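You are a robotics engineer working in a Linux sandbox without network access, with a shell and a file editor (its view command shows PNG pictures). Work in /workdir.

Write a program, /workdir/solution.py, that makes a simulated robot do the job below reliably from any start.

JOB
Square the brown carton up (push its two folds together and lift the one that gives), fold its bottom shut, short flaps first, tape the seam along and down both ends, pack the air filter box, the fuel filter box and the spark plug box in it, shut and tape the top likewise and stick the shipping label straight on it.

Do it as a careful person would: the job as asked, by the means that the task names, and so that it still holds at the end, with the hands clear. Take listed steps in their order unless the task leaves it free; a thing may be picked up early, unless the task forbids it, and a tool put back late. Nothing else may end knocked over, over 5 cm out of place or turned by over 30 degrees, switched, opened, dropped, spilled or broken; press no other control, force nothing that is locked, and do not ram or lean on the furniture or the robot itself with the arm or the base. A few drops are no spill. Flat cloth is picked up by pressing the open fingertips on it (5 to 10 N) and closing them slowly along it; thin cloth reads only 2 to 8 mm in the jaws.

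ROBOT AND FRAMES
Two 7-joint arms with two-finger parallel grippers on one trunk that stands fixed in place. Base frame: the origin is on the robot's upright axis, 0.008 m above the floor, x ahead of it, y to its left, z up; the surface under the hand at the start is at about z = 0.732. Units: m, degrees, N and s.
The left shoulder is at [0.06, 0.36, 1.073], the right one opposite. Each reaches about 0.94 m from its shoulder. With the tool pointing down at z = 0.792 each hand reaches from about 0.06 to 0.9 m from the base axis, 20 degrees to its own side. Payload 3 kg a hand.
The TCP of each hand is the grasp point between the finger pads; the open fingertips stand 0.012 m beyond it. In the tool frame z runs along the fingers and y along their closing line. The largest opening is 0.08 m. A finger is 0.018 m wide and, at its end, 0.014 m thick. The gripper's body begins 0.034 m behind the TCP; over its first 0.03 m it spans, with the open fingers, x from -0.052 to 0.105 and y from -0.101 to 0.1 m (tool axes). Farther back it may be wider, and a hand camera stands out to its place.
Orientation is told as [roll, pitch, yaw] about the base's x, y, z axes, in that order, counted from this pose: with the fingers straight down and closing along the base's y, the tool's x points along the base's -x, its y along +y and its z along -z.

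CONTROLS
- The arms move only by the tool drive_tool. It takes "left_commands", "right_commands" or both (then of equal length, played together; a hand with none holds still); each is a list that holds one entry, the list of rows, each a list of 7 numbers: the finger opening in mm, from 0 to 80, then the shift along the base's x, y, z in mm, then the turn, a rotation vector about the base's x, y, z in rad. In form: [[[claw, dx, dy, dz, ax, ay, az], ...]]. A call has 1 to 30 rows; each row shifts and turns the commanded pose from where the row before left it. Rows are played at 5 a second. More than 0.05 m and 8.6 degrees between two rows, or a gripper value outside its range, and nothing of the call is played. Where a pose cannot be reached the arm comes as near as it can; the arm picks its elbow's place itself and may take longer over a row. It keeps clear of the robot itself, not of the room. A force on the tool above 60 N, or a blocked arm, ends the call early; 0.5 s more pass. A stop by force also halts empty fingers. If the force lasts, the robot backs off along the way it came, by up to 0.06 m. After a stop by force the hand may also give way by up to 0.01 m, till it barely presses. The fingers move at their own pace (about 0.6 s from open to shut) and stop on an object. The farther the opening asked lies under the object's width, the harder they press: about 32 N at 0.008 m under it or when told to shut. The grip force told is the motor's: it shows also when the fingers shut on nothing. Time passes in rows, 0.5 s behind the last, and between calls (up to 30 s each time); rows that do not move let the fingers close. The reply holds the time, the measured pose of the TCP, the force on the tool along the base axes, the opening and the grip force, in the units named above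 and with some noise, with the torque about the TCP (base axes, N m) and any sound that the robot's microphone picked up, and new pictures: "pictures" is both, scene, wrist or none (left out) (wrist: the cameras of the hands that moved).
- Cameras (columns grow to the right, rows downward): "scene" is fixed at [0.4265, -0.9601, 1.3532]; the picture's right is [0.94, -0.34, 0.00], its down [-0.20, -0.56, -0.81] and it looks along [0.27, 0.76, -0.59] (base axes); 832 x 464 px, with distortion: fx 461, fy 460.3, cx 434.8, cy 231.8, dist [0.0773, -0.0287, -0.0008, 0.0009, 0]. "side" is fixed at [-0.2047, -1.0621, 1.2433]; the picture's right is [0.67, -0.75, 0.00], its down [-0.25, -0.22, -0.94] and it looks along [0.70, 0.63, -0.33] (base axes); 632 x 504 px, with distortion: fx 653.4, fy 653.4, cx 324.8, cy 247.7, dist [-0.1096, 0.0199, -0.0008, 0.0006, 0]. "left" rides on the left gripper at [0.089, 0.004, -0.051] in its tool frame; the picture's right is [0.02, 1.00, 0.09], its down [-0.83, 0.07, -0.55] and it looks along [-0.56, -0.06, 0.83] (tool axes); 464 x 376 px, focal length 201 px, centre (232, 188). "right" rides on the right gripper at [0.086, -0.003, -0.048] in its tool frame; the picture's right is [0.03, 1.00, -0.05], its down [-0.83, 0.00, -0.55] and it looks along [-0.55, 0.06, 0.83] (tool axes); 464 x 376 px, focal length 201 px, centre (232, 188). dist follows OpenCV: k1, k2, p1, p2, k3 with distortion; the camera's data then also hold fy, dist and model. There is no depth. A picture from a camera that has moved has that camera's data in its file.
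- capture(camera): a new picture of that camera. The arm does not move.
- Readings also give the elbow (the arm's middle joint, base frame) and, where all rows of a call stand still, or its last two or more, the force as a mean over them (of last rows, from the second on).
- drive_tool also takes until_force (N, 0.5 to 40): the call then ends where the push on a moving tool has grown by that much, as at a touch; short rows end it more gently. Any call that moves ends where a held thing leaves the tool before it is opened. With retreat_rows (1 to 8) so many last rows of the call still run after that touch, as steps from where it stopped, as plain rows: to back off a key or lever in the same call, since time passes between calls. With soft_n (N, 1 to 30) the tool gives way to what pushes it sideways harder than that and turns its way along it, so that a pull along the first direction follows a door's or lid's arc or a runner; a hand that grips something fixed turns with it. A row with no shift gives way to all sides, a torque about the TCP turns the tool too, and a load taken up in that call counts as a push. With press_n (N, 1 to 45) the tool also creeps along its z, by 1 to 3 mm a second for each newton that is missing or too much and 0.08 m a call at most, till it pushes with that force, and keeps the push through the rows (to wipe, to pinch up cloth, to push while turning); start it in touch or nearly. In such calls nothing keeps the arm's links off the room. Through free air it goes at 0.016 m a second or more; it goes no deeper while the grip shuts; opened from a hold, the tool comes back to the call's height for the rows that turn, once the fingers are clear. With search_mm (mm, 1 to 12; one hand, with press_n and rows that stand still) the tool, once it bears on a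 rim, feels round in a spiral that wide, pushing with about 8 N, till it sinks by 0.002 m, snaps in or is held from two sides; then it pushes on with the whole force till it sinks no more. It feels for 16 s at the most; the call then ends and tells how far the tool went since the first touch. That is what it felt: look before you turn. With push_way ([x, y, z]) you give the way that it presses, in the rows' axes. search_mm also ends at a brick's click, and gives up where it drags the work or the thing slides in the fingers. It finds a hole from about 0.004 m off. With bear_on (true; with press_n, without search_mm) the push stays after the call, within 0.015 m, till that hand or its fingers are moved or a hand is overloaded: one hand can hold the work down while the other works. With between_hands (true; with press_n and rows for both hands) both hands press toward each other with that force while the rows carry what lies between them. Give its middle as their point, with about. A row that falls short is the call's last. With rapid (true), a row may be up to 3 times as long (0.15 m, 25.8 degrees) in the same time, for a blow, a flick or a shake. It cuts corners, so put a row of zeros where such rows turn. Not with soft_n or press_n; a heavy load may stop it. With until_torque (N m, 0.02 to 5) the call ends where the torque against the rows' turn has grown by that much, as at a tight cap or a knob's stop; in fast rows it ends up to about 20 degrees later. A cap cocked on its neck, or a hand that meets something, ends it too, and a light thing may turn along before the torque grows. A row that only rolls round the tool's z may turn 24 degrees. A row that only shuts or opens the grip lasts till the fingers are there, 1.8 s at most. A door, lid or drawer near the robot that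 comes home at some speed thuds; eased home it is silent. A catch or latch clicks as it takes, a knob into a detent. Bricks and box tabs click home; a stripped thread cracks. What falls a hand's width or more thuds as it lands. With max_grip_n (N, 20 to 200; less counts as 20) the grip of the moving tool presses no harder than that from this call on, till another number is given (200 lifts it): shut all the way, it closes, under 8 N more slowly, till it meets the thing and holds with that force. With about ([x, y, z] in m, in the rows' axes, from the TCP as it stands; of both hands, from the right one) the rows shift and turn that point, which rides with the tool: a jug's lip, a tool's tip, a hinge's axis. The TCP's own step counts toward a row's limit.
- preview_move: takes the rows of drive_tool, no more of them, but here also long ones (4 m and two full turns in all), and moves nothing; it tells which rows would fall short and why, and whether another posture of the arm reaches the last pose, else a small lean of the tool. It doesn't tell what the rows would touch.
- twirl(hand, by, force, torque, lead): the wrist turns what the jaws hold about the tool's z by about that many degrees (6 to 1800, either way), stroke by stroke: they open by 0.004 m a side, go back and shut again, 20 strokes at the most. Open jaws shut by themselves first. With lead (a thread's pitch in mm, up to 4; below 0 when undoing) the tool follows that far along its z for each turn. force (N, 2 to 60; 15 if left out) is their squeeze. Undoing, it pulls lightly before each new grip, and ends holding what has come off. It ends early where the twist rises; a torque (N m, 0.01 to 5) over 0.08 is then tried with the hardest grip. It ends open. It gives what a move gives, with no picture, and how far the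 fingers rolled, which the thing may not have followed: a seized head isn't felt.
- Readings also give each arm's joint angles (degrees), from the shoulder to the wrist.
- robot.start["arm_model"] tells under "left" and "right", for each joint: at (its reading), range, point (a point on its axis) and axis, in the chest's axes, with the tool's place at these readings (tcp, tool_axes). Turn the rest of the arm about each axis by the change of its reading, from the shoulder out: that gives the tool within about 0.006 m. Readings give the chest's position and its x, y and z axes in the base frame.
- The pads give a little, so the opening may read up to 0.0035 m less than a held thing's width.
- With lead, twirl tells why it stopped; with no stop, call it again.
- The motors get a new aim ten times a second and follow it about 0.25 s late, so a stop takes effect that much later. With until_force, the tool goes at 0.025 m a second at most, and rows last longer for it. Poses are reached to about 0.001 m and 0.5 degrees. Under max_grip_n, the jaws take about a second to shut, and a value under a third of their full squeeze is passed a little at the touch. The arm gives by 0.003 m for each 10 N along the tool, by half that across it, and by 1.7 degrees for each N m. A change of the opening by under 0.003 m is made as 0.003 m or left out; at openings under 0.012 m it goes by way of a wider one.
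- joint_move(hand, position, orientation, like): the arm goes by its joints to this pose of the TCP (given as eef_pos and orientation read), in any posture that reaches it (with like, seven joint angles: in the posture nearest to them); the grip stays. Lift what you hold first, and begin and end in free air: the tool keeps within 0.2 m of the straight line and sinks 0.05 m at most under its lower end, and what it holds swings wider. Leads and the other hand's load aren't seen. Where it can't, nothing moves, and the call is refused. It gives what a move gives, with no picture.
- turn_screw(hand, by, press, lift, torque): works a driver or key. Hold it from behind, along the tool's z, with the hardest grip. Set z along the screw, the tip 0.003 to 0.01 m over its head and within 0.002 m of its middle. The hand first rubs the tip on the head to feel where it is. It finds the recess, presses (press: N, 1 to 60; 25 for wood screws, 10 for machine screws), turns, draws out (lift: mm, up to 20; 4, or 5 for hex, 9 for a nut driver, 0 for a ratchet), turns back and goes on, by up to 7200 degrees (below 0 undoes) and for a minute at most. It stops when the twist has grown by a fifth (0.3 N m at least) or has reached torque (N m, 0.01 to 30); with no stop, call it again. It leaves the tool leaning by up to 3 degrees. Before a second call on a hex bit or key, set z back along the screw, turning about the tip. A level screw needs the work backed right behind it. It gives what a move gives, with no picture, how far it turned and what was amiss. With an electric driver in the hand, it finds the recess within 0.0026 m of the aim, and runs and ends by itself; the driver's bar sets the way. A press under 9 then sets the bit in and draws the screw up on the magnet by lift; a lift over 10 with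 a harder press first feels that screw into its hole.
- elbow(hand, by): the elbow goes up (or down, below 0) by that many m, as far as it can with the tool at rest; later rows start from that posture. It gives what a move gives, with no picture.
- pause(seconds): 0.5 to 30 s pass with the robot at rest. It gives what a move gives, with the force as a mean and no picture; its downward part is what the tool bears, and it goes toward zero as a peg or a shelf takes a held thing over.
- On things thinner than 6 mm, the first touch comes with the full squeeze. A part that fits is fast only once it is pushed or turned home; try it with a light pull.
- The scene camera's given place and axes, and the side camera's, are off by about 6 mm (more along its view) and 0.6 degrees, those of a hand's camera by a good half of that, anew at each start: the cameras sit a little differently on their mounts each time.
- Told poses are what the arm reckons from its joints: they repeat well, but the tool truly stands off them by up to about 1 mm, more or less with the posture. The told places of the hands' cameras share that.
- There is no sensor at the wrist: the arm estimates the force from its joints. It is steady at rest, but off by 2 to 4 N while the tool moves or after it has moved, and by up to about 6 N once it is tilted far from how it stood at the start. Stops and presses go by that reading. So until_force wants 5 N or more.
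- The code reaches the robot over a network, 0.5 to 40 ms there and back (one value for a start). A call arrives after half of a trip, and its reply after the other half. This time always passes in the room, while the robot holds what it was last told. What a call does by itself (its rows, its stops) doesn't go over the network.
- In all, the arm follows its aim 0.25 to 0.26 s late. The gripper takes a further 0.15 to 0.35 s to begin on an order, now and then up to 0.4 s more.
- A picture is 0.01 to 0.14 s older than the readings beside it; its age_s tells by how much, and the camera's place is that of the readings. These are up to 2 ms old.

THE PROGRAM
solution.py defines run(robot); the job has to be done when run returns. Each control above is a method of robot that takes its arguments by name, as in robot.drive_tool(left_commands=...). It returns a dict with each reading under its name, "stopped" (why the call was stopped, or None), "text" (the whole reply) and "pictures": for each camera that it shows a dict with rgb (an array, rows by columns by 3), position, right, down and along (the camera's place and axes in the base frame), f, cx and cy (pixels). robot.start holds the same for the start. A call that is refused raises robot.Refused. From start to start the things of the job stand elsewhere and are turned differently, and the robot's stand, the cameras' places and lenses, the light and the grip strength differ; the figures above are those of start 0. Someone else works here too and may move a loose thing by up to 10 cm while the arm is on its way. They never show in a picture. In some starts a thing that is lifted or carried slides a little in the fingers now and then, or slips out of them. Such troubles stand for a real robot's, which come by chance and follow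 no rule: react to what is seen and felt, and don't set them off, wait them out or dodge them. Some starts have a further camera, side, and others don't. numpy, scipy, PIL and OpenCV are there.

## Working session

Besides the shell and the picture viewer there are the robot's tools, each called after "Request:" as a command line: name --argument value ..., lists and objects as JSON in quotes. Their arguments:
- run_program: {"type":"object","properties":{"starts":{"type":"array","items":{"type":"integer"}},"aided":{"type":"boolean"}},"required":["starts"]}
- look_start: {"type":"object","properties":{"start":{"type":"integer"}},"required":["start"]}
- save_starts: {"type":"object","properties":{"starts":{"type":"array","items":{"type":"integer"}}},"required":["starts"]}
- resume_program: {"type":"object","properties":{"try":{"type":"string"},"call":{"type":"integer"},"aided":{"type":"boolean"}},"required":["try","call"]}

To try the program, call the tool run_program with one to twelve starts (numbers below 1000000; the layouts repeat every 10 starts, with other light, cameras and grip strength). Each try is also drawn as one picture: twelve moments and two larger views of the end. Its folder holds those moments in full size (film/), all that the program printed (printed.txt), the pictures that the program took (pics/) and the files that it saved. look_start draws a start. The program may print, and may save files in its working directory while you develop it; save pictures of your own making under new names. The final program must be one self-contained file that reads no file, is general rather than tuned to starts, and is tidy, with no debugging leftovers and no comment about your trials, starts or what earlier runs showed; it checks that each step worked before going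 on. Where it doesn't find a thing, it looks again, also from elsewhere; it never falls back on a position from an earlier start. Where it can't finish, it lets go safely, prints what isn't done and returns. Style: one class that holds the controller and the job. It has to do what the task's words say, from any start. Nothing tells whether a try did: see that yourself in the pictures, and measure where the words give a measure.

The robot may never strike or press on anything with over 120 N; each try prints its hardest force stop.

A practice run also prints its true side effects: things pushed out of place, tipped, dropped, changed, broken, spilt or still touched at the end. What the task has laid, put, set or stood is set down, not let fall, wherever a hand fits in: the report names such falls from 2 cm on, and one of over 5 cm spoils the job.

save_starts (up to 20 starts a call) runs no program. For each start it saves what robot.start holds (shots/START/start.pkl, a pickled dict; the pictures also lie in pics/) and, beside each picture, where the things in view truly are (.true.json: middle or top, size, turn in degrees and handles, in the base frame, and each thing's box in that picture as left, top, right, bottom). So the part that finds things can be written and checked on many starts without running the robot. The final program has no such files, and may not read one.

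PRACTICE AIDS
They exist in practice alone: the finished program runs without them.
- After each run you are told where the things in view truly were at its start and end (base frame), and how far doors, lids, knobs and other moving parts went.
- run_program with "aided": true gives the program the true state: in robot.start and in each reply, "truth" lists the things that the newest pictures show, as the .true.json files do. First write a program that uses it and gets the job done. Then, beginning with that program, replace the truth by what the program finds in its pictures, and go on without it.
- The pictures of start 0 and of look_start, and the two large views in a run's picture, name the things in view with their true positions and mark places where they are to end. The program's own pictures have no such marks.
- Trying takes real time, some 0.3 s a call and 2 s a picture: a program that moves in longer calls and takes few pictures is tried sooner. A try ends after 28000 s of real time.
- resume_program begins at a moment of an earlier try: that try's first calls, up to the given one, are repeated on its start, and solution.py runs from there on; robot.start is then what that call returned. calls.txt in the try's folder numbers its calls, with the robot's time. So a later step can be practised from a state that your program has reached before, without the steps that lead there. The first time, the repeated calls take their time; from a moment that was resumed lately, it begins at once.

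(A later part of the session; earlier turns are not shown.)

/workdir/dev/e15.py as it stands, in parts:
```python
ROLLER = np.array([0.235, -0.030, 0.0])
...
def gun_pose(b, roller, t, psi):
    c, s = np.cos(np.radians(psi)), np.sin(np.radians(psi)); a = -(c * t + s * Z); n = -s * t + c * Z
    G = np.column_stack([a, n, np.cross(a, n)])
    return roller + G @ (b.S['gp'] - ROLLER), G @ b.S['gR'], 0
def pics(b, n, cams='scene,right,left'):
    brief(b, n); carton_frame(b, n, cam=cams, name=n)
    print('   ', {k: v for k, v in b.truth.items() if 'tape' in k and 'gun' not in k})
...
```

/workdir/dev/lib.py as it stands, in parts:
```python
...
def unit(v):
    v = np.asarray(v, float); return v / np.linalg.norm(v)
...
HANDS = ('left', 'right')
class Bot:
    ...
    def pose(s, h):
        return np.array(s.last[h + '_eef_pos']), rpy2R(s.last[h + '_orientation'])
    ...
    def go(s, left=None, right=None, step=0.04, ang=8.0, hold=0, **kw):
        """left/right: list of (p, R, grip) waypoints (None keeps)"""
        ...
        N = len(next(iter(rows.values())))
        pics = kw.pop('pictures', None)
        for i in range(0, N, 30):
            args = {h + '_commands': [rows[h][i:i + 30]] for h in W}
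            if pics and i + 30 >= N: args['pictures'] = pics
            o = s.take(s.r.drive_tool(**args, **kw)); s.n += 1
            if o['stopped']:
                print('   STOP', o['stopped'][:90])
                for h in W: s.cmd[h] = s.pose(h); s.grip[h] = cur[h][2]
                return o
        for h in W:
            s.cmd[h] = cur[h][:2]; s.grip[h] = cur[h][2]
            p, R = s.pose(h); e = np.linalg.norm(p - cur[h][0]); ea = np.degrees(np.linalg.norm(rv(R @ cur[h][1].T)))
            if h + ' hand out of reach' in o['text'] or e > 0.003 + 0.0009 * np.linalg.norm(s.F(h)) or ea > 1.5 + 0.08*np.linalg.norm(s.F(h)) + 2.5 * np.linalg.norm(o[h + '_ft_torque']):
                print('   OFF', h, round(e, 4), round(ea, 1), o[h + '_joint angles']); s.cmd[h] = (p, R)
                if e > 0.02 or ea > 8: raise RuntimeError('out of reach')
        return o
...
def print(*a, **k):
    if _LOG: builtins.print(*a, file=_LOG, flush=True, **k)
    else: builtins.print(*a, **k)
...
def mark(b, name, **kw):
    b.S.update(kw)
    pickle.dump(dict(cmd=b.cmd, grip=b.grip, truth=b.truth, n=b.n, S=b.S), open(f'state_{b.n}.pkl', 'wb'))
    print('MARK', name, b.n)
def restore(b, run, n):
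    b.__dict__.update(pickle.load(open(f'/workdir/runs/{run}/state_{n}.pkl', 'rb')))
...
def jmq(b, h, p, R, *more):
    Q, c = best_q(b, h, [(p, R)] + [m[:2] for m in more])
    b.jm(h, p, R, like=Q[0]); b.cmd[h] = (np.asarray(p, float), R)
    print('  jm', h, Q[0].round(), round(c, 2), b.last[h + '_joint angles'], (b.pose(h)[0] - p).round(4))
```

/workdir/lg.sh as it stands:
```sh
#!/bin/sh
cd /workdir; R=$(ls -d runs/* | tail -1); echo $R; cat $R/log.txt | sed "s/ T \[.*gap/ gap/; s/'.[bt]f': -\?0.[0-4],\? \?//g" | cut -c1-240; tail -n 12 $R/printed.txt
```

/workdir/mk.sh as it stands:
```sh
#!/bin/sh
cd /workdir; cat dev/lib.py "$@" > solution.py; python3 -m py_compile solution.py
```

View /workdir/pics/m.png

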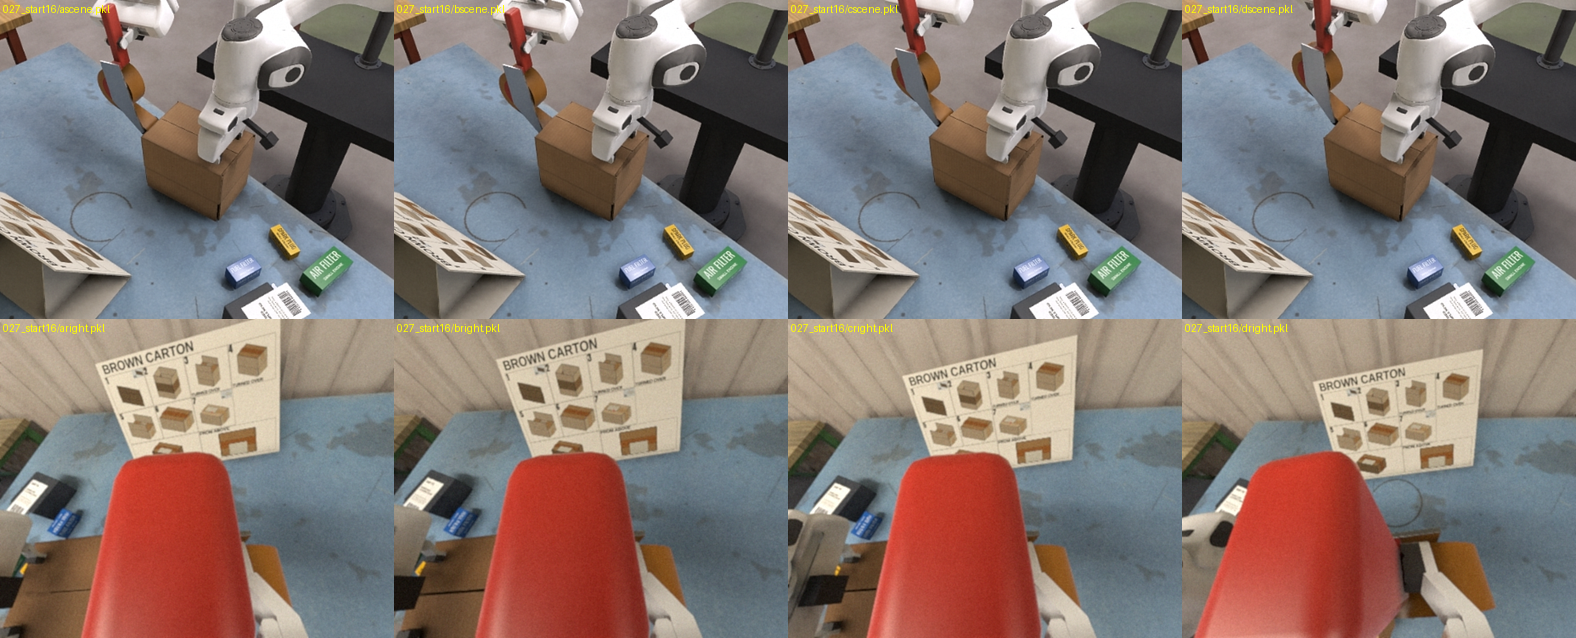

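```bash
cd /workdir && cat dev/e15.py && cat mont.py && python mont.py m 2 1.6 runs/027_start16/{a,b,c,d}left.pkl && tail -30 runs/027_start16/log.txt
```

```text
ROLLER = np.array([0.235, -0.030, 0.0])
def pick_gun(b, gam=25):
    g = dict(handles=[[0.669, -0.677, 0.775]], yaw=24); Hd = np.array(g['handles'][0]); G = rot(Z, g['yaw']); a = G[:, 0]
    t = np.radians(gam); R = frame(-np.cos(t) * Z + np.sin(t) * a, -a); P = Hd + 0.015 * a
    jmq(b, 'right', P + 0.2 * Z, R); b.go(right=(P + 0.06 * Z, R, 60)); b.go(right=(P, R, 60), step=0.01)
    b.go(right=(P, R, 0), hold=2); b.go(right=(P + 0.25 * Z, R, 0), step=0.02)
    b.S.update(gp=G.T @ (P - Hd), gR=G.T @ R, home=(Hd, G))
def gun_pose(b, roller, t, psi):
    c, s = np.cos(np.radians(psi)), np.sin(np.radians(psi)); a = -(c * t + s * Z); n = -s * t + c * Z
    G = np.column_stack([a, n, np.cross(a, n)])
    return roller + G @ (b.S['gp'] - ROLLER), G @ b.S['gR'], 0
def pics(b, n, cams='scene,right,left'):
    brief(b, n); carton_frame(b, n, cam=cams, name=n)
    print('   ', {k: v for k, v in b.truth.items() if 'tape' in k and 'gun' not in k})
def run(robot):
    b = Bot(robot); restore(b, '024_start16', 94); zt = 0.746
    C, R, th = carton_frame(b); u = R[:, 0]; H = C + 0.0522 * Z; t = -u
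    pick_gun(b)
    GP = lambda s, dz, psi: gun_pose(b, H + t * s + dz * Z, t, psi)
    jmq(b, 'right', *GP(-0.22, 0.03, 100)[:2], GP(-0.125, -0.045, 100), GP(0, 0.012, 70), GP(0.125, -0.04, 40))
    b.go(left=(H + 0.08 * t + 0.07 * Z, None, 80)); b.go(left=(H + 0.08 * t - 0.001 * Z, None, 80), step=0.008, hold=1)
    b.go(right=GP(-0.15, -0.045, 100), hold=2); b.show(); pics(b, 'a')
    mark(b, 'ready', H=H, t=t)
    b.go(right=GP(-0.12, -0.045, 100), until_force=5, step=0.003); print('touch', (b.pose('right')[0] - GP(0, 0, 100)[0]) @ t); pics(b, 'b')
    s = (b.pose('right')[0] - GP(0, 0, 100)[0]) @ t + 0.004
    b.go(right=GP(s, -0.004, 100), step=0.004, hold=2); pics(b, 'c')
    r = 0.009
    b.go(right=[GP(s + r - r * np.cos(k), -0.001 + r * np.sin(k), 100) for k in np.radians([0, 22, 45, 68, 90])] + [GP(-0.07, 0.008, 100)], step=0.004, hold=2); pics(b, 'd')
    mark(b, 'ontop')
#!/usr/bin/env python3
# usage: mont.py out cols scale files...   (pkl or png; file:x0,y0,x1,y1 crops)
import sys,pickle,numpy as np,cv2
from PIL import Image,ImageDraw
out,cols,sc=sys.argv[1],int(sys.argv[2]),float(sys.argv[3])
ims=[]
for f in sys.argv[4:]:
    crop=None
    if ':' in f: f,c=f.split(':'); crop=tuple(map(int,c.split(',')))
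    im=Image.fromarray(pickle.load(open(f,'rb'))['rgb']) if f.endswith('pkl') else Image.open(f).convert('RGB')
    if crop: im=im.crop(crop)
    if sc<0: im=im.rotate(180)
    im=im.resize((int(im.size[0]*abs(sc)),int(im.size[1]*abs(sc))),Image.LANCZOS)
    ImageDraw.Draw(im).text((3,3),'/'.join(f.split('/')[-2:])[-34:],fill=(255,255,0))
    ims.append(im)
W=max(i.size[0] for i in ims);H=max(i.size[1] for i in ims)
o=Image.new('RGB',(cols*W,-(-len(ims)//cols)*H))
for j,i in enumerate(ims): o.paste(i,((j%cols)*W,(j//cols)*H))
o.save('/workdir/pics/'+out+'.png'); print(o.size)
(1484, 1202)
   TEXT ['taken']
  CARTON  [ 0.639  -0.1408  0.872 ] u [ 0.07  -0.998  0.   ] top [-0. -0. -1.] th 89.8 {'bb': 52.9, 'fb': 53.3, 'ft': 1.6, 'lb': 87.3, 'rb': 87.3}
  jm right [-31.  25.   1. 103.  30.  41. -75.] 0.01 [-31.2, 25.1, 1.9, 102.9, 30.1, 40.8, -74.8] [-0.0006 -0.     -0.0003]
  jm right [-103.   52.   98.  127. -110.   15. -109.] 0.91 [-102.7, 50.3, 97.4, 126.7, -111.2, 13.4, -106.6] [ 0.0002 -0.0002 -0.0002]
[104]  t=290.6 stop=None
     left [0.6352, -0.0613, 0.9368] [0.2, -0.3, -86.1] F [0.8, 3.2, 19.7] T [-0.1, 0.27, 0.12] gap 0.079 0.1 q [35.6, 36.7, 0.8, 85.4, -0.4, 57.6, -49.7]
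     right [0.6541, -0.358, 1.091] [-22.5, 63.2, 163.8] F [0.7, 0.5, -3.9] T [-0.09, -0.09, 0.11] gap 0.022 58.6 q [-93.8, 58.3, 94.3, 132.1, -132.9, 25.6, -89.4]
[104] a L [0.6352, -0.0613, 0.9368] F[0.8, 3.2, 19.7] R [0.6541, -0.358, 1.091] F[0.7, 0.5, -3.9]
  CARTON a [ 0.6393 -0.1404  0.872 ] u [ 0.069 -0.998  0.   ] top [-0. -0. -1.] th 89.8 {'bb': 90.1, 'bt': 0.9, 'fb': 90.3, 'ft': 1.5, 'lb': 90.1, 'rb': 90.1}
    {}
MARK ready 107
   TEXT ['heard: rip']
   STOP stopped in row 10 (right hand): the force on the tool changed by as much as was asked; the
touch -0.1231246984425788
[108] b L [0.6366, -0.0613, 0.9417] F[-0.1, 2.0, 6.2] R [0.6533, -0.3311, 1.0912] F[1.5, -1.0, -4.3]
  CARTON b [ 0.6405 -0.1405  0.872 ] u [ 0.07  -0.998  0.   ] top [ 0.001 -0.    -1.   ] th 89.8 {'bb': 81.5, 'bt': 1.7, 'fb': 82.9, 'ft': 0.7, 'lb': 89.2, 'rb': 89.2}
    {}
   TEXT ['heard: rip, rip']
[112] c L [0.6369, -0.06, 0.9418] F[-1.1, 6.4, 7.8] R [0.6518, -0.3291, 1.1312] F[2.0, -5.6, -6.8]
  CARTON c [ 0.6406 -0.1394  0.8727] u [ 0.069 -0.998  0.006] top [ 0.001 -0.006 -1.   ] th 89.8 {'bb': 81.5, 'bt': 2.0, 'fb': 83.0, 'lb': 89.3, 'rb': 89.2}
    {}
[116] d L [0.6371, -0.0587, 0.9416] F[0.0, 9.0, 8.3] R [0.6484, -0.2842, 1.1498] F[3.2, -14.6, 16.1]
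  CARTON d [ 0.6406 -0.1375  0.872 ] u [ 0.069 -0.998  0.   ] top [ 0. -0. -1.] th 90.0 {'bb': 81.7, 'bt': 1.9, 'fb': 83.3, 'lb': 89.3, 'rb': 89.3}
    {}
MARK ontop 119
```

View /workdir/pics/m.png

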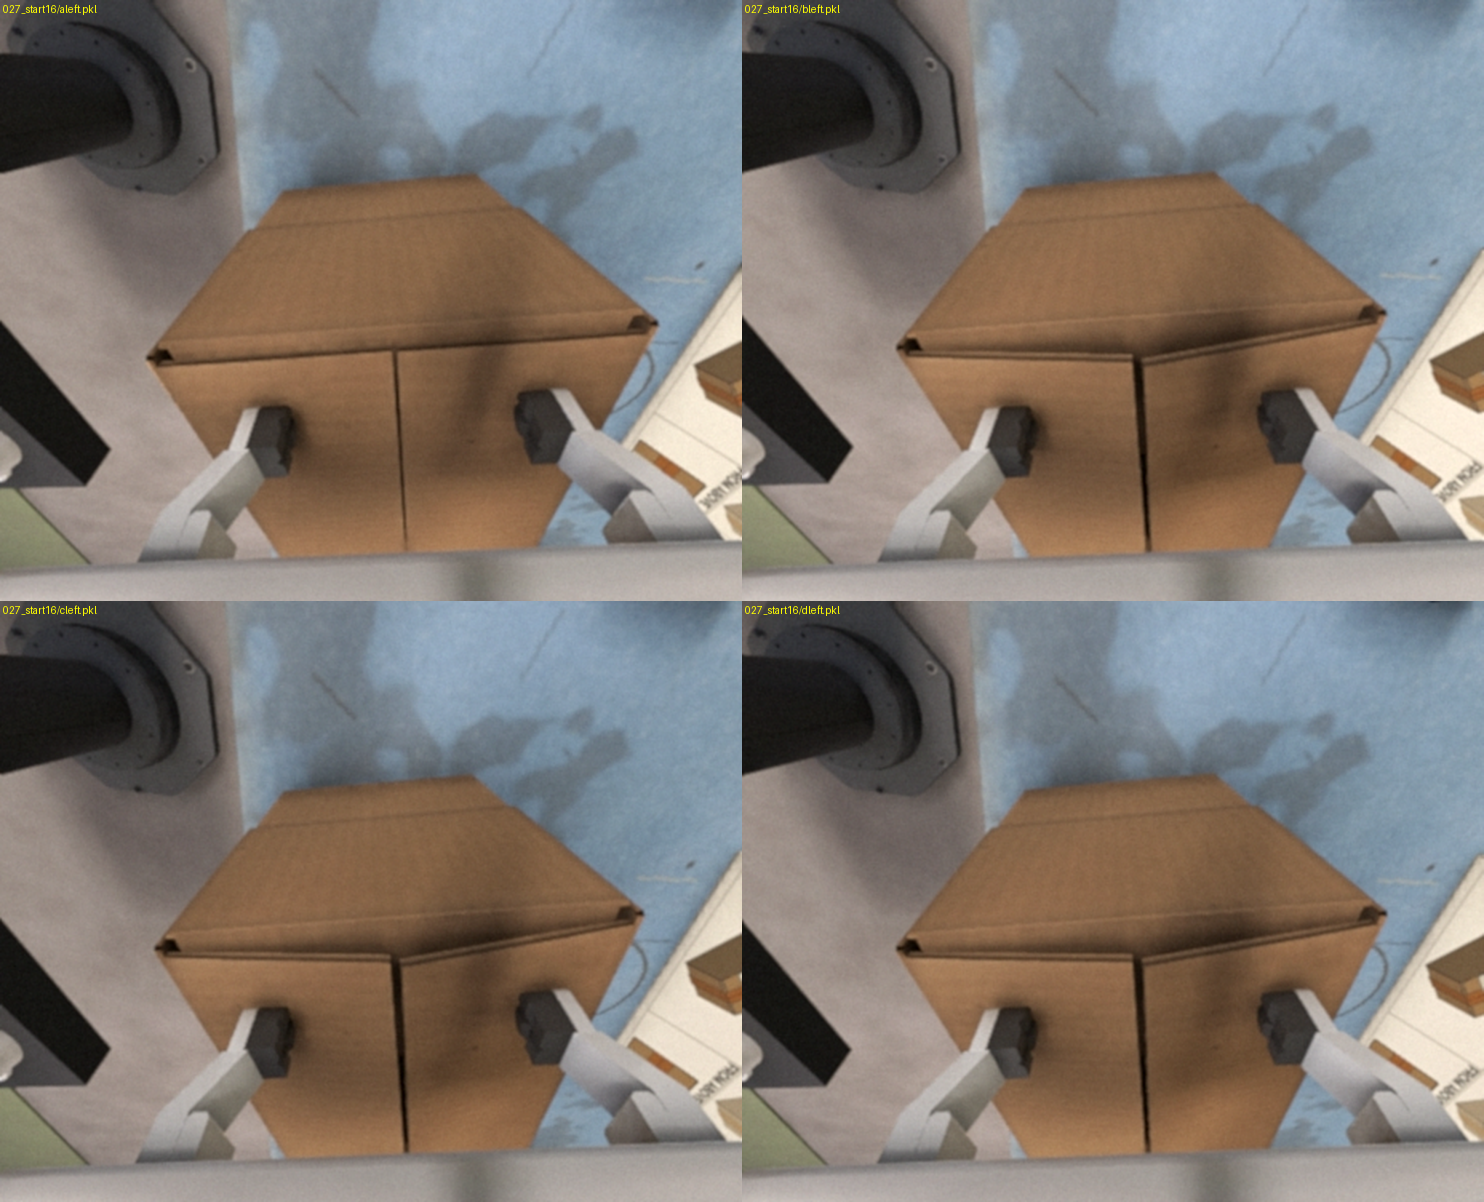

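```bash
cd /workdir && python - <<'E'
import re
s=open('dev/lib.py').read()
s=s.replace("""                for h in W: s.cmd[h] = s.pose(h); s.grip[h] = cur[h][2]
                return o""","""                for h in W: s.grip[h] = cur[h][2]
                for h in HANDS: s.cmd[h] = s.pose(h)
                return o""")
open('dev/lib.py','w').write(s)
E
tail -22 runs/027_start16/calls.txt | cut -c1-200
sed -n '1,15p' dev/e15.py > dev/gun.py
cat > dev/e16.py <<'E'
def roller(b):
    p, R = b.pose('right'); G = R @ b.S['gR'].T; r = p - G @ (b.S['gp'] - ROLLER) - b.S['H']; t = b.S['t']
    return np.array([r @ t, r @ np.cross(Z, t), r[2]]), np.degrees(np.arctan2(-G[2, 0], -G[:, 0] @ t))
def rep(b, n):
    r, psi = roller(b); o = b.last
    print(f'[{b.n}]', n, 'roller', (r * 1000).round(1), 'psi', round(psi, 1), 'F', o['right_ft_force'], 'T', o['right_ft_torque'], 'gap', o['right_finger_gap'], o['right_grasp_force'], 'L', o['left_ft_force'], o['left_eef_pos'][2])
def run(robot):
    b = Bot(robot); restore(b, '027_start16', 107); H, t = b.S['H'], b.S['t']
    GP = lambda s, dz, psi: gun_pose(b, H + t * s + dz * Z, t, psi)
    rep(b, 'start')
    for s in (-0.14, -0.135, -0.13, -0.127, -0.124, -0.121, -0.118, -0.115):
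        b.go(right=GP(s, -0.045, 100), hold=2); rep(b, f's {s}')
    s = -0.118
    for dz in (-0.035, -0.025, -0.015, -0.005, 0.005, 0.015):
        b.go(right=GP(s, dz, 100), step=0.005, hold=2); rep(b, f'dz {dz}')
    pics(b, 'a', 'scene,right')
    for s, dz in ((-0.105, 0.013), (-0.095, 0.011), (-0.085, 0.009), (-0.07, 0.009), (-0.05, 0.009), (-0.03, 0.009)):
        b.go(right=GP(s, dz, 100), step=0.005, hold=2); rep(b, f's {s} {dz}')
    pics(b, 'b', 'scene,right')
    mark(b, 'ontop')
    b.go(left=(H + 0.08 * t + 0.06 * Z, None, 80), step=0.005); rep(b, 'left up'); pics(b, 'c', 'scene,right')
E
./mk.sh dev/gun.py dev/e16.py; cat dev/gun.py | tail -4
```

```text
98 275.1 s drive_tool
99 277.1 s drive_tool
100 280.2 s drive_tool
101 285.4 s joint_move
102 286.5 s drive_tool
103 289.0 s drive_tool
104 290.6 s drive_tool
105 290.6 s capture
106 290.6 s capture
107 290.6 s capture
108 293.5 s drive_tool
109 293.5 s capture
110 293.5 s capture
111 293.5 s capture
112 296.7 s drive_tool
113 296.7 s capture
114 296.7 s capture
115 296.7 s capture
116 300.9 s drive_tool
117 300.9 s capture
118 300.9 s capture
119 300.9 s capture
def pics(b, n, cams='scene,right,left'):
    brief(b, n); carton_frame(b, n, cam=cams, name=n)
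    print('   ', {k: v for k, v in b.truth.items() if 'tape' in k and 'gun' not in k})
def run(robot):Sorry: IndentationError: expected an indented block after function definition on line 210 (solution.py, line 211)
```

```bash
cd /workdir && sed -n '1,13p' dev/e15.py > dev/gun.py && sed -n '1,6p' dev/e16.py >> dev/gun.py && sed -i '1,6d' dev/e16.py && ./mk.sh dev/gun.py dev/e16.py
```

```text
(no output)
```

Request:
resume_program --try "027_start16" --call 107 --aided true

```text
start 16: the program ran to its end; ended at 321 s after 27 calls; force stops 0; side effects: tape gun is still touched; picture: runs/028_start16/film.png
truly, at the start (base frame, m): brown carton middle [0.703, -0.138, 0.747], turned -86.0 degrees; air filter box middle [0.68, 0.252, 0.765], turned 167.0 degrees; brown carton inside top [0.658, -0.141, 0.824], turned -86.0 degrees; fuel filter box middle [0.796, 0.106, 0.765], turned 158.0 degrees; spark plug box middle [0.667, 0.14, 0.759], turned 64.0 degrees; shipping label middle [0.857, 0.215, 0.821], turned -112.0 degrees; brown carton back bottom flap middle [0.625, -0.294, 0.756], turned to 0.0 degrees (shut 90.0, open 0.0); brown carton right bottom flap middle [0.632, -0.328, 0.75], turned to -0.0 degrees (shut 90.0, open 0.0); brown carton back wall middle [0.714, -0.287, 0.756], turned to 178.0 degrees (shut 90.0, open 0.0); brown carton right wall middle [0.716, -0.322, 0.75], turned to 2.0 degrees (shut 90.0, open 0.0); brown carton front bottom flap middle [0.614, -0.144, 0.747], turned to 0.0 degrees (shut 90.0, open 0.0); brown carton left bottom flap middle [0.616, -0.109, 0.754], turned to 0.0 degrees (shut 90.0, open 0.0); brown carton back top flap middle [0.802, -0.281, 0.756], turned to 0.0 degrees (shut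 90.0, open 0.0); brown carton left wall middle [0.7, -0.103, 0.754], turned to 2.0 degrees (shut 90.0, open 0.0); brown carton right top flap middle [0.801, -0.316, 0.75], turned to -0.0 degrees (shut 90.0, open 0.0); label feeder middle [0.881, 0.205, 0.783], turned -112.0 degrees
truly, at the end (base frame, m): brown carton middle [0.562, -0.146, 0.872], turned -86.0 degrees; air filter box middle [0.68, 0.252, 0.765], turned 167.0 degrees; brown carton inside top [0.638, -0.141, 0.917], turned -86.0 degrees; fuel filter box middle [0.796, 0.106, 0.765], turned 158.0 degrees; spark plug box middle [0.667, 0.14, 0.759], turned 64.0 degrees; shipping label middle [0.857, 0.215, 0.821], turned -112.0 degrees; brown carton left bottom flap middle [0.633, -0.067, 0.919], turned to 90.1 degrees (shut 90.0, open 0.0); red tape gun middle [0.646, -0.24, 1.066], turned 95.0 degrees; brown carton back bottom flap middle [0.677, -0.138, 0.923], turned to 90.3 degrees (shut 90.0, open 0.0); brown carton front bottom flap middle [0.6, -0.143, 0.923], turned to 90.3 degrees (shut 90.0, open 0.0); brown carton left wall middle [0.631, -0.029, 0.872], turned to 89.9 degrees (shut 90.0, open 0.0); brown carton back wall middle [0.715, -0.135, 0.872], turned to 90.1 degrees (shut 90.0, open 0.0); brown carton right bottom flap middle [0.643, -0.214, 0.919], turned to 90.1 degrees (shut 90.0, open 0.0); brown carton left top flap middle [0.631, -0.029, 0.787], turned to -0.0 degrees (shut 90.0, open 0.0); brown carton right wall middle [0.646, -0.252, 0.872], turned to 89.9 degrees (shut 90.0, open 0.0); brown carton front top flap middle [0.563, -0.146, 0.783], turned to 2.0 degrees (shut 90.0, open 0.0)
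truly, parts that move: brown carton back bottom flap turns from 90 (shut) to 0 (open) degrees: 0 at the start, 0 to 90.3 on the way, 90.3 at the end; brown carton right bottom flap turns from 90 (shut) to 0 (open) degrees: -0 at the start, -0 to 90.1 on the way, 90.1 at the end; brown carton back wall turns from 90 (shut) to 0 (open) degrees: 178 at the start, 90.1 to 178 on the way, 90.1 at the end; brown carton right wall turns from 90 (shut) to 0 (open) degrees: 2 at the start, 2 to 89.9 on the way, 89.9 at the end; brown carton front bottom flap turns from 90 (shut) to 0 (open) degrees: 0 at the start, 0 to 90.3 on the way, 90.3 at the end; brown carton left bottom flap turns from 90 (shut) to 0 (open) degrees: 0 at the start, 0 to 90.1 on the way, 90.1 at the end; brown carton back top flap turns from 90 (shut) to 0 (open) degrees: 0 at the start, 0 to 1.1 on the way, 0.8 at the end; brown carton left wall turns from 90 (shut) to 0 (open) degrees: 2 at the start, 2 to 89.9 on the way, 89.9 at the end
```

```bash
cd /workdir && ./lg.sh
```

```text
runs/028_start16
   TEXT ['taken']
[107] start roller [-150.2    0.5  -44.7] psi 99.9 F [0.7, 0.5, -3.9] gap 0.022 59.0 L [0.8, 3.2, 19.7] 0.9364
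[108] s -0.14 roller [-140.     0.8  -45.1] psi 100.0 F [1.6, -0.2, -3.9] gap 0.022 58.7 L [0.7, 3.5, 19.7] 0.9364
[109] s -0.135 roller [-134.8    0.8  -44.9] psi 100.0 F [1.4, 0.2, -4.4] gap 0.022 58.9 L [0.8, 2.9, 19.7] 0.9364
[110] s -0.13 roller [-130.     0.8  -44.9] psi 99.9 F [1.3, 0.1, -4.3] gap 0.022 59.5 L [0.6, 3.2, 19.7] 0.9364
[111] s -0.127 roller [-128.4   -0.6  -44.8] psi 99.7 F [1.5, -1.5, -4.5] gap 0.022 59.2 L [0.2, 3.9, 20.0] 0.9364
[112] s -0.124 roller [-128.2   -0.7  -46.1] psi 99.1 F [1.8, -3.8, -4.3] gap 0.022 59.0 L [0.6, 3.4, 19.6] 0.9364
   TEXT ['heard: rip']
[113] s -0.121 roller [-128.1   -0.5  -46.2] psi 98.6 F [1.9, -4.8, -3.9] gap 0.022 58.6 L [0.6, 3.5, 19.7] 0.9364
[114] s -0.118 roller [-127.8   -0.7  -47.6] psi 98.0 F [1.9, -5.8, -4.6] gap 0.022 58.8 L [0.6, 3.4, 19.6] 0.9364
[115] s -0.115 roller [-127.2   -0.6  -47.7] psi 97.7 F [1.3, -6.6, -4.5] gap 0.022 58.8 L [0.7, 3.6, 19.5] 0.9364
   TEXT ['heard: rip']
[116] dz -0.035 roller [-127.    -0.8  -37.6] psi 98.2 F [2.1, -3.9, -6.5] gap 0.022 59.0 L [0.6, 3.5, 19.6] 0.9364
[117] dz -0.025 roller [-126.8   -0.5  -27.7] psi 98.3 F [2.1, -4.4, -6.2] gap 0.022 58.8 L [0.5, 3.6, 19.7] 0.9364
   TEXT ['heard: rip']
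[118] dz -0.015 roller [-126.9   -0.6  -17.1] psi 98.2 F [2.0, -3.9, -5.5] gap 0.022 58.9 L [0.6, 3.6, 19.8] 0.9364
[119] dz -0.005 roller [-126.7   -0.5   -7.5] psi 98.2 F [0.5, -5.5, -6.3] gap 0.022 58.3 L [0.7, 3.6, 19.8] 0.9364
   TEXT ['heard: rip']
[120] dz 0.005 roller [-119.7   -0.3    5.6] psi 99.8 F [0.5, -1.3, -1.5] gap 0.022 58.9 L [1.1, 3.2, 19.5] 0.9364
[121] dz 0.015 roller [-116.4    0.1   15.9] psi 100.3 F [1.3, 0.8, -4.7] gap 0.022 58.7 L [1.1, 3.2, 19.6] 0.9364
[121] a L [0.6353, -0.0613, 0.9364] F[1.1, 3.2, 19.6] R [0.6516, -0.3256, 1.1512] F[1.3, 0.8, -4.7]
  CARTON a [ 0.6393 -0.1405  0.872 ] u [ 0.069 -0.998  0.   ] top [-0. -0. -1.] th 89.9 {'bb': 90.3, 'bt': 0.9, 'fb': 90.3, 'ft': 1.5, 'lb': 90.1, 'rb': 90.1}
[124] s -0.105 0.013 roller [-104.2    0.8   13.6] psi 100.1 F [2.1, 0.7, -3.3] gap 0.022 59.2 L [1.0, 3.1, 19.7] 0.9364
[125] s -0.095 0.011 roller [-94.    0.6  11.9] psi 100.2 F [1.3, -0.1, -2.2] gap 0.022 59.2 L [1.1, 3.1, 19.5] 0.9364
   TEXT ['heard: rip']
[126] s -0.085 0.009 roller [-82.1   1.   11.5] psi 100.6 F [1.3, -1.6, 2.3] gap 0.022 59.0 L [1.3, 2.9, 19.2] 0.9364
   TEXT ['heard: rip']
[127] s -0.07 0.009 roller [-68.    0.9  11.7] psi 100.6 F [1.1, -1.1, 2.5] gap 0.022 59.1 L [1.1, 2.9, 19.5] 0.9364
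   TEXT ['heard: rip']
[128] s -0.05 0.009 roller [-47.2   0.8  11.6] psi 100.7 F [2.3, -0.2, 2.6] gap 0.022 58.6 L [0.9, 3.0, 19.5] 0.9364
   TEXT ['heard: rip']
[129] s -0.03 0.009 roller [-27.    1.4  11.6] psi 100.6 F [1.8, -0.1, 2.8] gap 0.022 58.9 L [0.8, 2.9, 19.5] 0.9364
[129] b L [0.6352, -0.0613, 0.9364] F[0.8, 2.9, 19.5] R [0.6447, -0.2377, 1.1465] F[1.8, -0.1, 2.8]
  CARTON b [ 0.6391 -0.1405  0.872 ] u [ 0.072 -0.997 -0.   ] top [-0. -0. -1.] th 89.9 {'bb': 90.3, 'bt': 0.8, 'fb': 90.3, 'ft': 1.6, 'lb': 90.1, 'rb': 90.1}
MARK ontop 131
[132] left up roller [-26.6   1.6  11.7] psi 100.8 F [1.8, -0.1, 3.4] gap 0.022 58.7 L [1.2, 1.7, -1.2] 0.9851
[132] c L [0.6332, -0.0614, 0.9851] F[1.2, 1.7, -1.2] R [0.6448, -0.2379, 1.1464] F[1.8, -0.1, 3.4]
  CARTON c [ 0.6385 -0.1405  0.872 ] u [ 0.069 -0.998  0.   ] top [ 0.001 -0.    -1.   ] th 89.9 {'bb': 90.3, 'fb': 90.3, 'ft': 2.0, 'lb': 90.1, 'rb': 90.1}
```

```bash
cd /workdir && cat lg.sh && cat >> dev/gun.py <<'E'
def look(b, h, eye, target, up=-Z):
    Rc = np.column_stack([[0, 1, 0], [-0.83, 0, -0.555], [-0.555, 0, 0.83]]); pc = np.array([0.088, 0, -0.05])
    al = unit(np.array(target) - eye); dn = unit(np.array(up) - al * (al @ np.array(up)))
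    Rt = np.column_stack([np.cross(dn, al), dn, al]) @ Rc.T
    u, _, vt = np.linalg.svd(Rt); Rt = u @ vt
    return np.array(eye) - Rt @ pc, Rt
E
cat > dev/e17.py <<'E'
def run(robot):
    b = Bot(robot); restore(b, '028_start16', 131); H, t = b.S['H'], b.S['t']
    GP = lambda s, dz, psi: gun_pose(b, H + t * s + dz * Z, t, psi)
    b.go(left=(H + 0.12 * t + 0.1 * Z, None, 80), step=0.02)
    jmq(b, 'left', *look(b, 'left', np.array([0.84, 0.12, 0.98]), H + 0.11 * t - 0.07 * Z, Z))
    for s, psi in ((0, 85), (0.03, 70), (0.06, 55), (0.09, 42), (0.11, 40)):
        b.go(right=GP(s, 0.006, psi), step=0.005, ang=2, hold=2); rep(b, f's {s}')
    pics(b, 'a', 'scene,left'); mark(b, 'end')
    for k in (22, 45, 68, 90):
        b.go(right=GP(0.111 + 0.011 * np.sin(np.radians(k)), -0.003 + 0.009 * np.cos(np.radians(k)), 40), step=0.003, hold=2); rep(b, f'k {k}')
    pics(b, 'b', 'scene,left')
    for dz in (-0.015, -0.03, -0.045, -0.06):
        b.go(right=GP(0.124, dz, 40), step=0.004, hold=2); rep(b, f'dz {dz}')
    pics(b, 'c', 'scene,left'); mark(b, 'down')
    for psi in (46, 52, 58, 64):
        b.go(right=GP(0.124, -0.06, psi), step=0.004, ang=2, hold=2); rep(b, f'psi {psi}')
    pics(b, 'd', 'scene,left'); mark(b, 'tilted')
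E
./mk.sh dev/gun.py dev/e17.py
```

```text
#!/bin/sh
cd /workdir; R=$(ls -d runs/* | tail -1); echo $R; cat $R/log.txt | sed "s/ T \[.*gap/ gap/; s/'.[bt]f': -\?0.[0-4],\? \?//g" | cut -c1-240; tail -n 12 $R/printed.txt
```

Request:
resume_program --try "028_start16" --call 131 --aided true

```text
start 16: the program crashed; ended at 319 s after 2 calls; force stops 0; side effects: tape gun is still touched; picture: runs/029_start16/film.png
truly, at the start (base frame, m): brown carton middle [0.703, -0.138, 0.747], turned -86.0 degrees; air filter box middle [0.68, 0.252, 0.765], turned 167.0 degrees; brown carton inside top [0.658, -0.141, 0.824], turned -86.0 degrees; fuel filter box middle [0.796, 0.106, 0.765], turned 158.0 degrees; spark plug box middle [0.667, 0.14, 0.759], turned 64.0 degrees; shipping label middle [0.857, 0.215, 0.821], turned -112.0 degrees; brown carton back bottom flap middle [0.625, -0.294, 0.756], turned to 0.0 degrees (shut 90.0, open 0.0); brown carton right bottom flap middle [0.632, -0.328, 0.75], turned to -0.0 degrees (shut 90.0, open 0.0); brown carton back wall middle [0.714, -0.287, 0.756], turned to 178.0 degrees (shut 90.0, open 0.0); brown carton right wall middle [0.716, -0.322, 0.75], turned to 2.0 degrees (shut 90.0, open 0.0); brown carton front bottom flap middle [0.614, -0.144, 0.747], turned to 0.0 degrees (shut 90.0, open 0.0); brown carton left bottom flap middle [0.616, -0.109, 0.754], turned to 0.0 degrees (shut 90.0, open 0.0); brown carton back top flap middle [0.802, -0.281, 0.756], turned to 0.0 degrees (shut 90.0, open 0.0); brown carton left wall middle [0.7, -0.103, 0.754], turned to 2.0 degrees (shut 90.0, open 0.0); brown carton right top flap middle [0.801, -0.316, 0.75], turned to -0.0 degrees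 (shut 90.0, open 0.0); label feeder middle [0.881, 0.205, 0.783], turned -112.0 degrees
truly, at the end (base frame, m): brown carton middle [0.562, -0.145, 0.872], turned -86.0 degrees; air filter box middle [0.68, 0.252, 0.765], turned 167.0 degrees; brown carton inside top [0.638, -0.139, 0.917], turned -86.0 degrees; fuel filter box middle [0.796, 0.106, 0.765], turned 158.0 degrees; spark plug box middle [0.667, 0.14, 0.759], turned 64.0 degrees; shipping label middle [0.857, 0.215, 0.821], turned -112.0 degrees; red tape gun middle [0.646, -0.24, 1.065], turned 95.0 degrees; brown carton left bottom flap middle [0.633, -0.066, 0.919], turned to 90.1 degrees (shut 90.0, open 0.0); brown carton left wall middle [0.63, -0.028, 0.872], turned to 89.9 degrees (shut 90.0, open 0.0); brown carton front bottom flap middle [0.6, -0.142, 0.923], turned to 90.3 degrees (shut 90.0, open 0.0); brown carton back bottom flap middle [0.677, -0.137, 0.923], turned to 90.3 degrees (shut 90.0, open 0.0); brown carton back wall middle [0.715, -0.134, 0.872], turned to 90.1 degrees (shut 90.0, open 0.0); brown carton right bottom flap middle [0.644, -0.213, 0.919], turned to 90.1 degrees (shut 90.0, open 0.0); brown carton left top flap middle [0.63, -0.028, 0.787], turned to -0.0 degrees (shut 90.0, open 0.0); brown carton right wall middle [0.647, -0.251, 0.872], turned to 89.9 degrees (shut 90.0, open 0.0); brown carton front top flap middle [0.563, -0.145, 0.783], turned to 1.8 degrees (shut 90.0, open 0.0)
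truly, parts that move: brown carton back bottom flap turns from 90 (shut) to 0 (open) degrees: 0 at the start, 0 to 90.3 on the way, 90.3 at the end; brown carton right bottom flap turns from 90 (shut) to 0 (open) degrees: -0 at the start, -0 to 90.1 on the way, 90.1 at the end; brown carton back wall turns from 90 (shut) to 0 (open) degrees: 178 at the start, 90.1 to 178 on the way, 90.1 at the end; brown carton right wall turns from 90 (shut) to 0 (open) degrees: 2 at the start, 2 to 89.9 on the way, 89.9 at the end; brown carton front bottom flap turns from 90 (shut) to 0 (open) degrees: 0 at the start, 0 to 90.3 on the way, 90.3 at the end; brown carton left bottom flap turns from 90 (shut) to 0 (open) degrees: 0 at the start, 0 to 90.1 on the way, 90.1 at the end; brown carton back top flap turns from 90 (shut) to 0 (open) degrees: 0 at the start, 0 to 0.9 on the way, 0.8 at the end; brown carton left wall turns from 90 (shut) to 0 (open) degrees: 2 at the start, 2 to 89.9 on the way, 89.9 at the end
Traceback (most recent call last):
  File "solution.py", line 225, in run
    jmq(b, 'left', *look(b, 'left', np.array([0.84, 0.12, 0.98]), H + 0.11 * t - 0.07 * Z, Z))
    ~~~^^^^^^^^^^^^^^^^^^^^^^^^^^^^^^^^^^^^^^^^^^^^^^^^^^^^^^^^^^^^^^^^^^^^^^^^^^^^^^^^^^^^^^^
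  File "solution.py", line 194, in jmq
    b.jm(h, p, R, like=Q[0]); b.cmd[h] = (np.asarray(p, float), R)
    ~~~~^^^^^^^^^^^^^^^^^^^^
  File "solution.py", line 89, in jm
    o = s.take(s.r.joint_move(hand=h, position=list(map(float, p)), orientation=list(map(float, R2rpy(R))), **kw)); s.n += 1
               ~~~~~~~~~~~~~~^^^^^^^^^^^^^^^^^^^^^^^^^^^^^^^^^^^^^^^^^^^^^^^^^^^^^^^^^^^^^^^^^^^^^^^^^^^^^^^^^^^^
Refused: it found no way there; nothing moved
```

```bash
cd /workdir && ./lg.sh; R=$(ls -d runs/* | tail -1); python mont.py m 2 -1.6 $R/{a,b,c,d}left.pkl
```

```text
runs/029_start16
   TEXT ['taken']
  File "solution.py", line 194, in jmq
    b.jm(h, p, R, like=Q[0]); b.cmd[h] = (np.asarray(p, float), R)
    ~~~~^^^^^^^^^^^^^^^^^^^^
  File "solution.py", line 89, in jm
    o = s.take(s.r.joint_move(hand=h, position=list(map(float, p)), orientation=list(map(float, R2rpy(R))), **kw)); s.n += 1
               ~~~~~~~~~~~~~~^^^^^^^^^^^^^^^^^^^^^^^^^^^^^^^^^^^^^^^^^^^^^^^^^^^^^^^^^^^^^^^^^^^^^^^^^^^^^^^^^^^^
           ~~~~~~~~~~~~^^
Refused: it found no way there; nothing movedTraceback (most recent call last):
  File "/workdir/mont.py", line 10, in <module>
    im=Image.fromarray(pickle.load(open(f,'rb'))['rgb']) if f.endswith('pkl') else Image.open(f).convert('RGB')
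                                   ~~~~^^^^^^^^
FileNotFoundError: [Errno 2] No such file or directory: 'runs/029_start16/aleft.pkl'
```

View /workdir/pics/m.png

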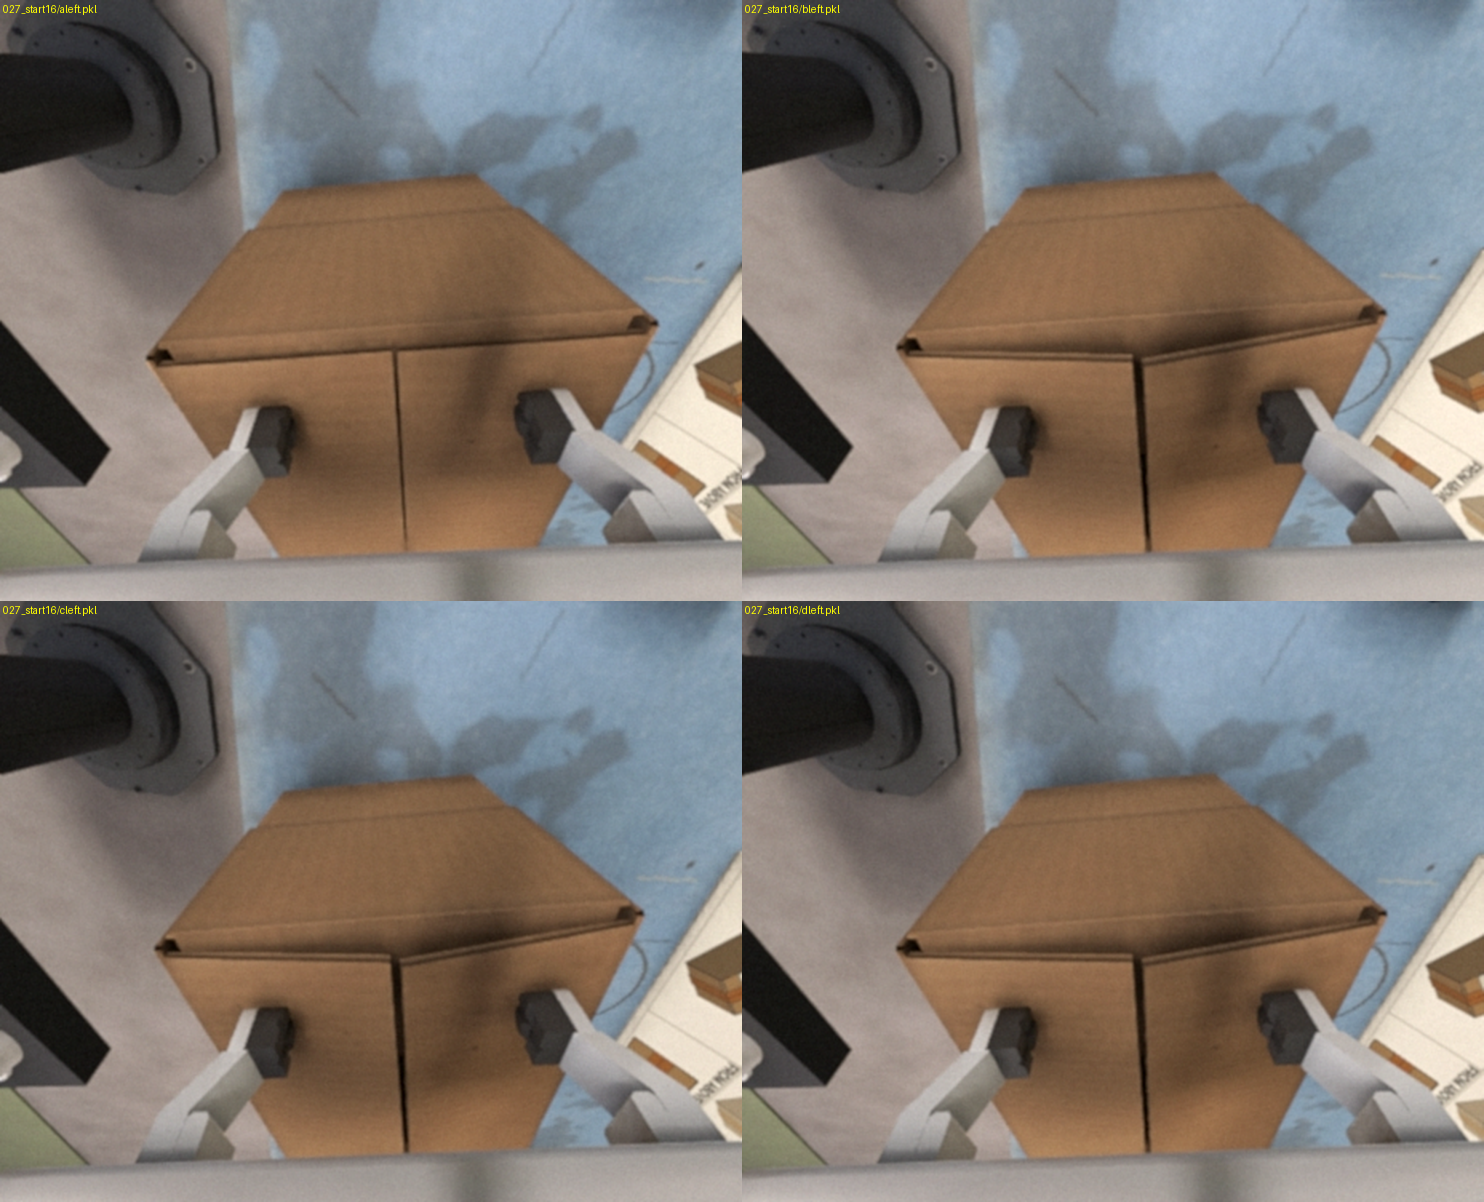

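```bash
cd /workdir && sed -i 's/np.array(\[0.84, 0.12, 0.98\])/np.array([0.78, 0.24, 1.0])/' dev/e17.py && sed -i 's/ | sed "s\/ T .*g" | cut/ | cut/' lg.sh && cat lg.sh && ./mk.sh dev/gun.py dev/e17.py
```

```text
#!/bin/sh
cd /workdir; R=$(ls -d runs/* | tail -1); echo $R; cat $R/log.txt | cut -c1-240; tail -n 12 $R/printed.txt
```

Request:
resume_program --try "028_start16" --call 131 --aided true

```text
start 16: the program ran to its end; ended at 362 s after 27 calls; force stops 0; side effects: tape gun is still touched; picture: runs/030_start16/film.png
truly, at the start (base frame, m): brown carton middle [0.703, -0.138, 0.747], turned -86.0 degrees; air filter box middle [0.68, 0.252, 0.765], turned 167.0 degrees; brown carton inside top [0.658, -0.141, 0.824], turned -86.0 degrees; fuel filter box middle [0.796, 0.106, 0.765], turned 158.0 degrees; spark plug box middle [0.667, 0.14, 0.759], turned 64.0 degrees; shipping label middle [0.857, 0.215, 0.821], turned -112.0 degrees; brown carton back bottom flap middle [0.625, -0.294, 0.756], turned to 0.0 degrees (shut 90.0, open 0.0); brown carton right bottom flap middle [0.632, -0.328, 0.75], turned to -0.0 degrees (shut 90.0, open 0.0); brown carton back wall middle [0.714, -0.287, 0.756], turned to 178.0 degrees (shut 90.0, open 0.0); brown carton right wall middle [0.716, -0.322, 0.75], turned to 2.0 degrees (shut 90.0, open 0.0); brown carton front bottom flap middle [0.614, -0.144, 0.747], turned to 0.0 degrees (shut 90.0, open 0.0); brown carton left bottom flap middle [0.616, -0.109, 0.754], turned to 0.0 degrees (shut 90.0, open 0.0); brown carton back top flap middle [0.802, -0.281, 0.756], turned to 0.0 degrees (shut 90.0, open 0.0); brown carton left wall middle [0.7, -0.103, 0.754], turned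 to 2.0 degrees (shut 90.0, open 0.0); brown carton right top flap middle [0.801, -0.316, 0.75], turned to -0.0 degrees (shut 90.0, open 0.0); label feeder middle [0.881, 0.205, 0.783], turned -112.0 degrees
truly, at the end (base frame, m): brown carton middle [0.556, -0.145, 0.872], turned -86.0 degrees; air filter box middle [0.68, 0.252, 0.765], turned 167.0 degrees; brown carton inside top [0.633, -0.14, 0.916], turned -86.0 degrees; fuel filter box middle [0.796, 0.106, 0.765], turned 158.0 degrees; spark plug box middle [0.667, 0.14, 0.759], turned 64.0 degrees; shipping label middle [0.857, 0.215, 0.821], turned -112.0 degrees; red tape gun middle [0.629, -0.019, 1.058], turned -91.0 degrees; brown carton left bottom flap middle [0.627, -0.066, 0.918], turned to 90.3 degrees (shut 90.0, open 0.0); brown carton left wall middle [0.625, -0.028, 0.872], turned to 89.8 degrees (shut 90.0, open 0.0); brown carton back bottom flap middle [0.671, -0.137, 0.922], turned to 90.4 degrees (shut 90.0, open 0.0); brown carton front bottom flap middle [0.594, -0.142, 0.922], turned to 90.3 degrees (shut 90.0, open 0.0); label feeder middle [0.881, 0.205, 0.783], turned -112.0 degrees; brown carton back wall middle [0.709, -0.134, 0.872], turned to 90.2 degrees (shut 90.0, open 0.0); brown carton left top flap middle [0.625, -0.028, 0.787], turned to -0.0 degrees (shut 90.0, open 0.0); brown carton right bottom flap middle [0.638, -0.213, 0.918], turned to 90.4 degrees (shut 90.0, open 0.0); brown carton back top flap middle [0.712, -0.134, 0.783], turned to -3.7 degrees (shut 90.0, open 0.0)
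truly, parts that move: brown carton back bottom flap turns from 90 (shut) to 0 (open) degrees: 0 at the start, 0 to 90.4 on the way, 90.4 at the end; brown carton right bottom flap turns from 90 (shut) to 0 (open) degrees: -0 at the start, -0 to 90.4 on the way, 90.4 at the end; brown carton back wall turns from 90 (shut) to 0 (open) degrees: 178 at the start, 90.1 to 178 on the way, 90.2 at the end; brown carton right wall turns from 90 (shut) to 0 (open) degrees: 2 at the start, 2 to 89.9 on the way, 89.9 at the end; brown carton front bottom flap turns from 90 (shut) to 0 (open) degrees: 0 at the start, 0 to 90.4 on the way, 90.3 at the end; brown carton left bottom flap turns from 90 (shut) to 0 (open) degrees: 0 at the start, 0 to 90.3 on the way, 90.3 at the end; brown carton back top flap turns from 90 (shut) to 0 (open) degrees: 0 at the start, -3.7 to 1.5 on the way, -3.7 at the end; brown carton left wall turns from 90 (shut) to 0 (open) degrees: 2 at the start, 2 to 89.9 on the way, 89.8 at the end
```

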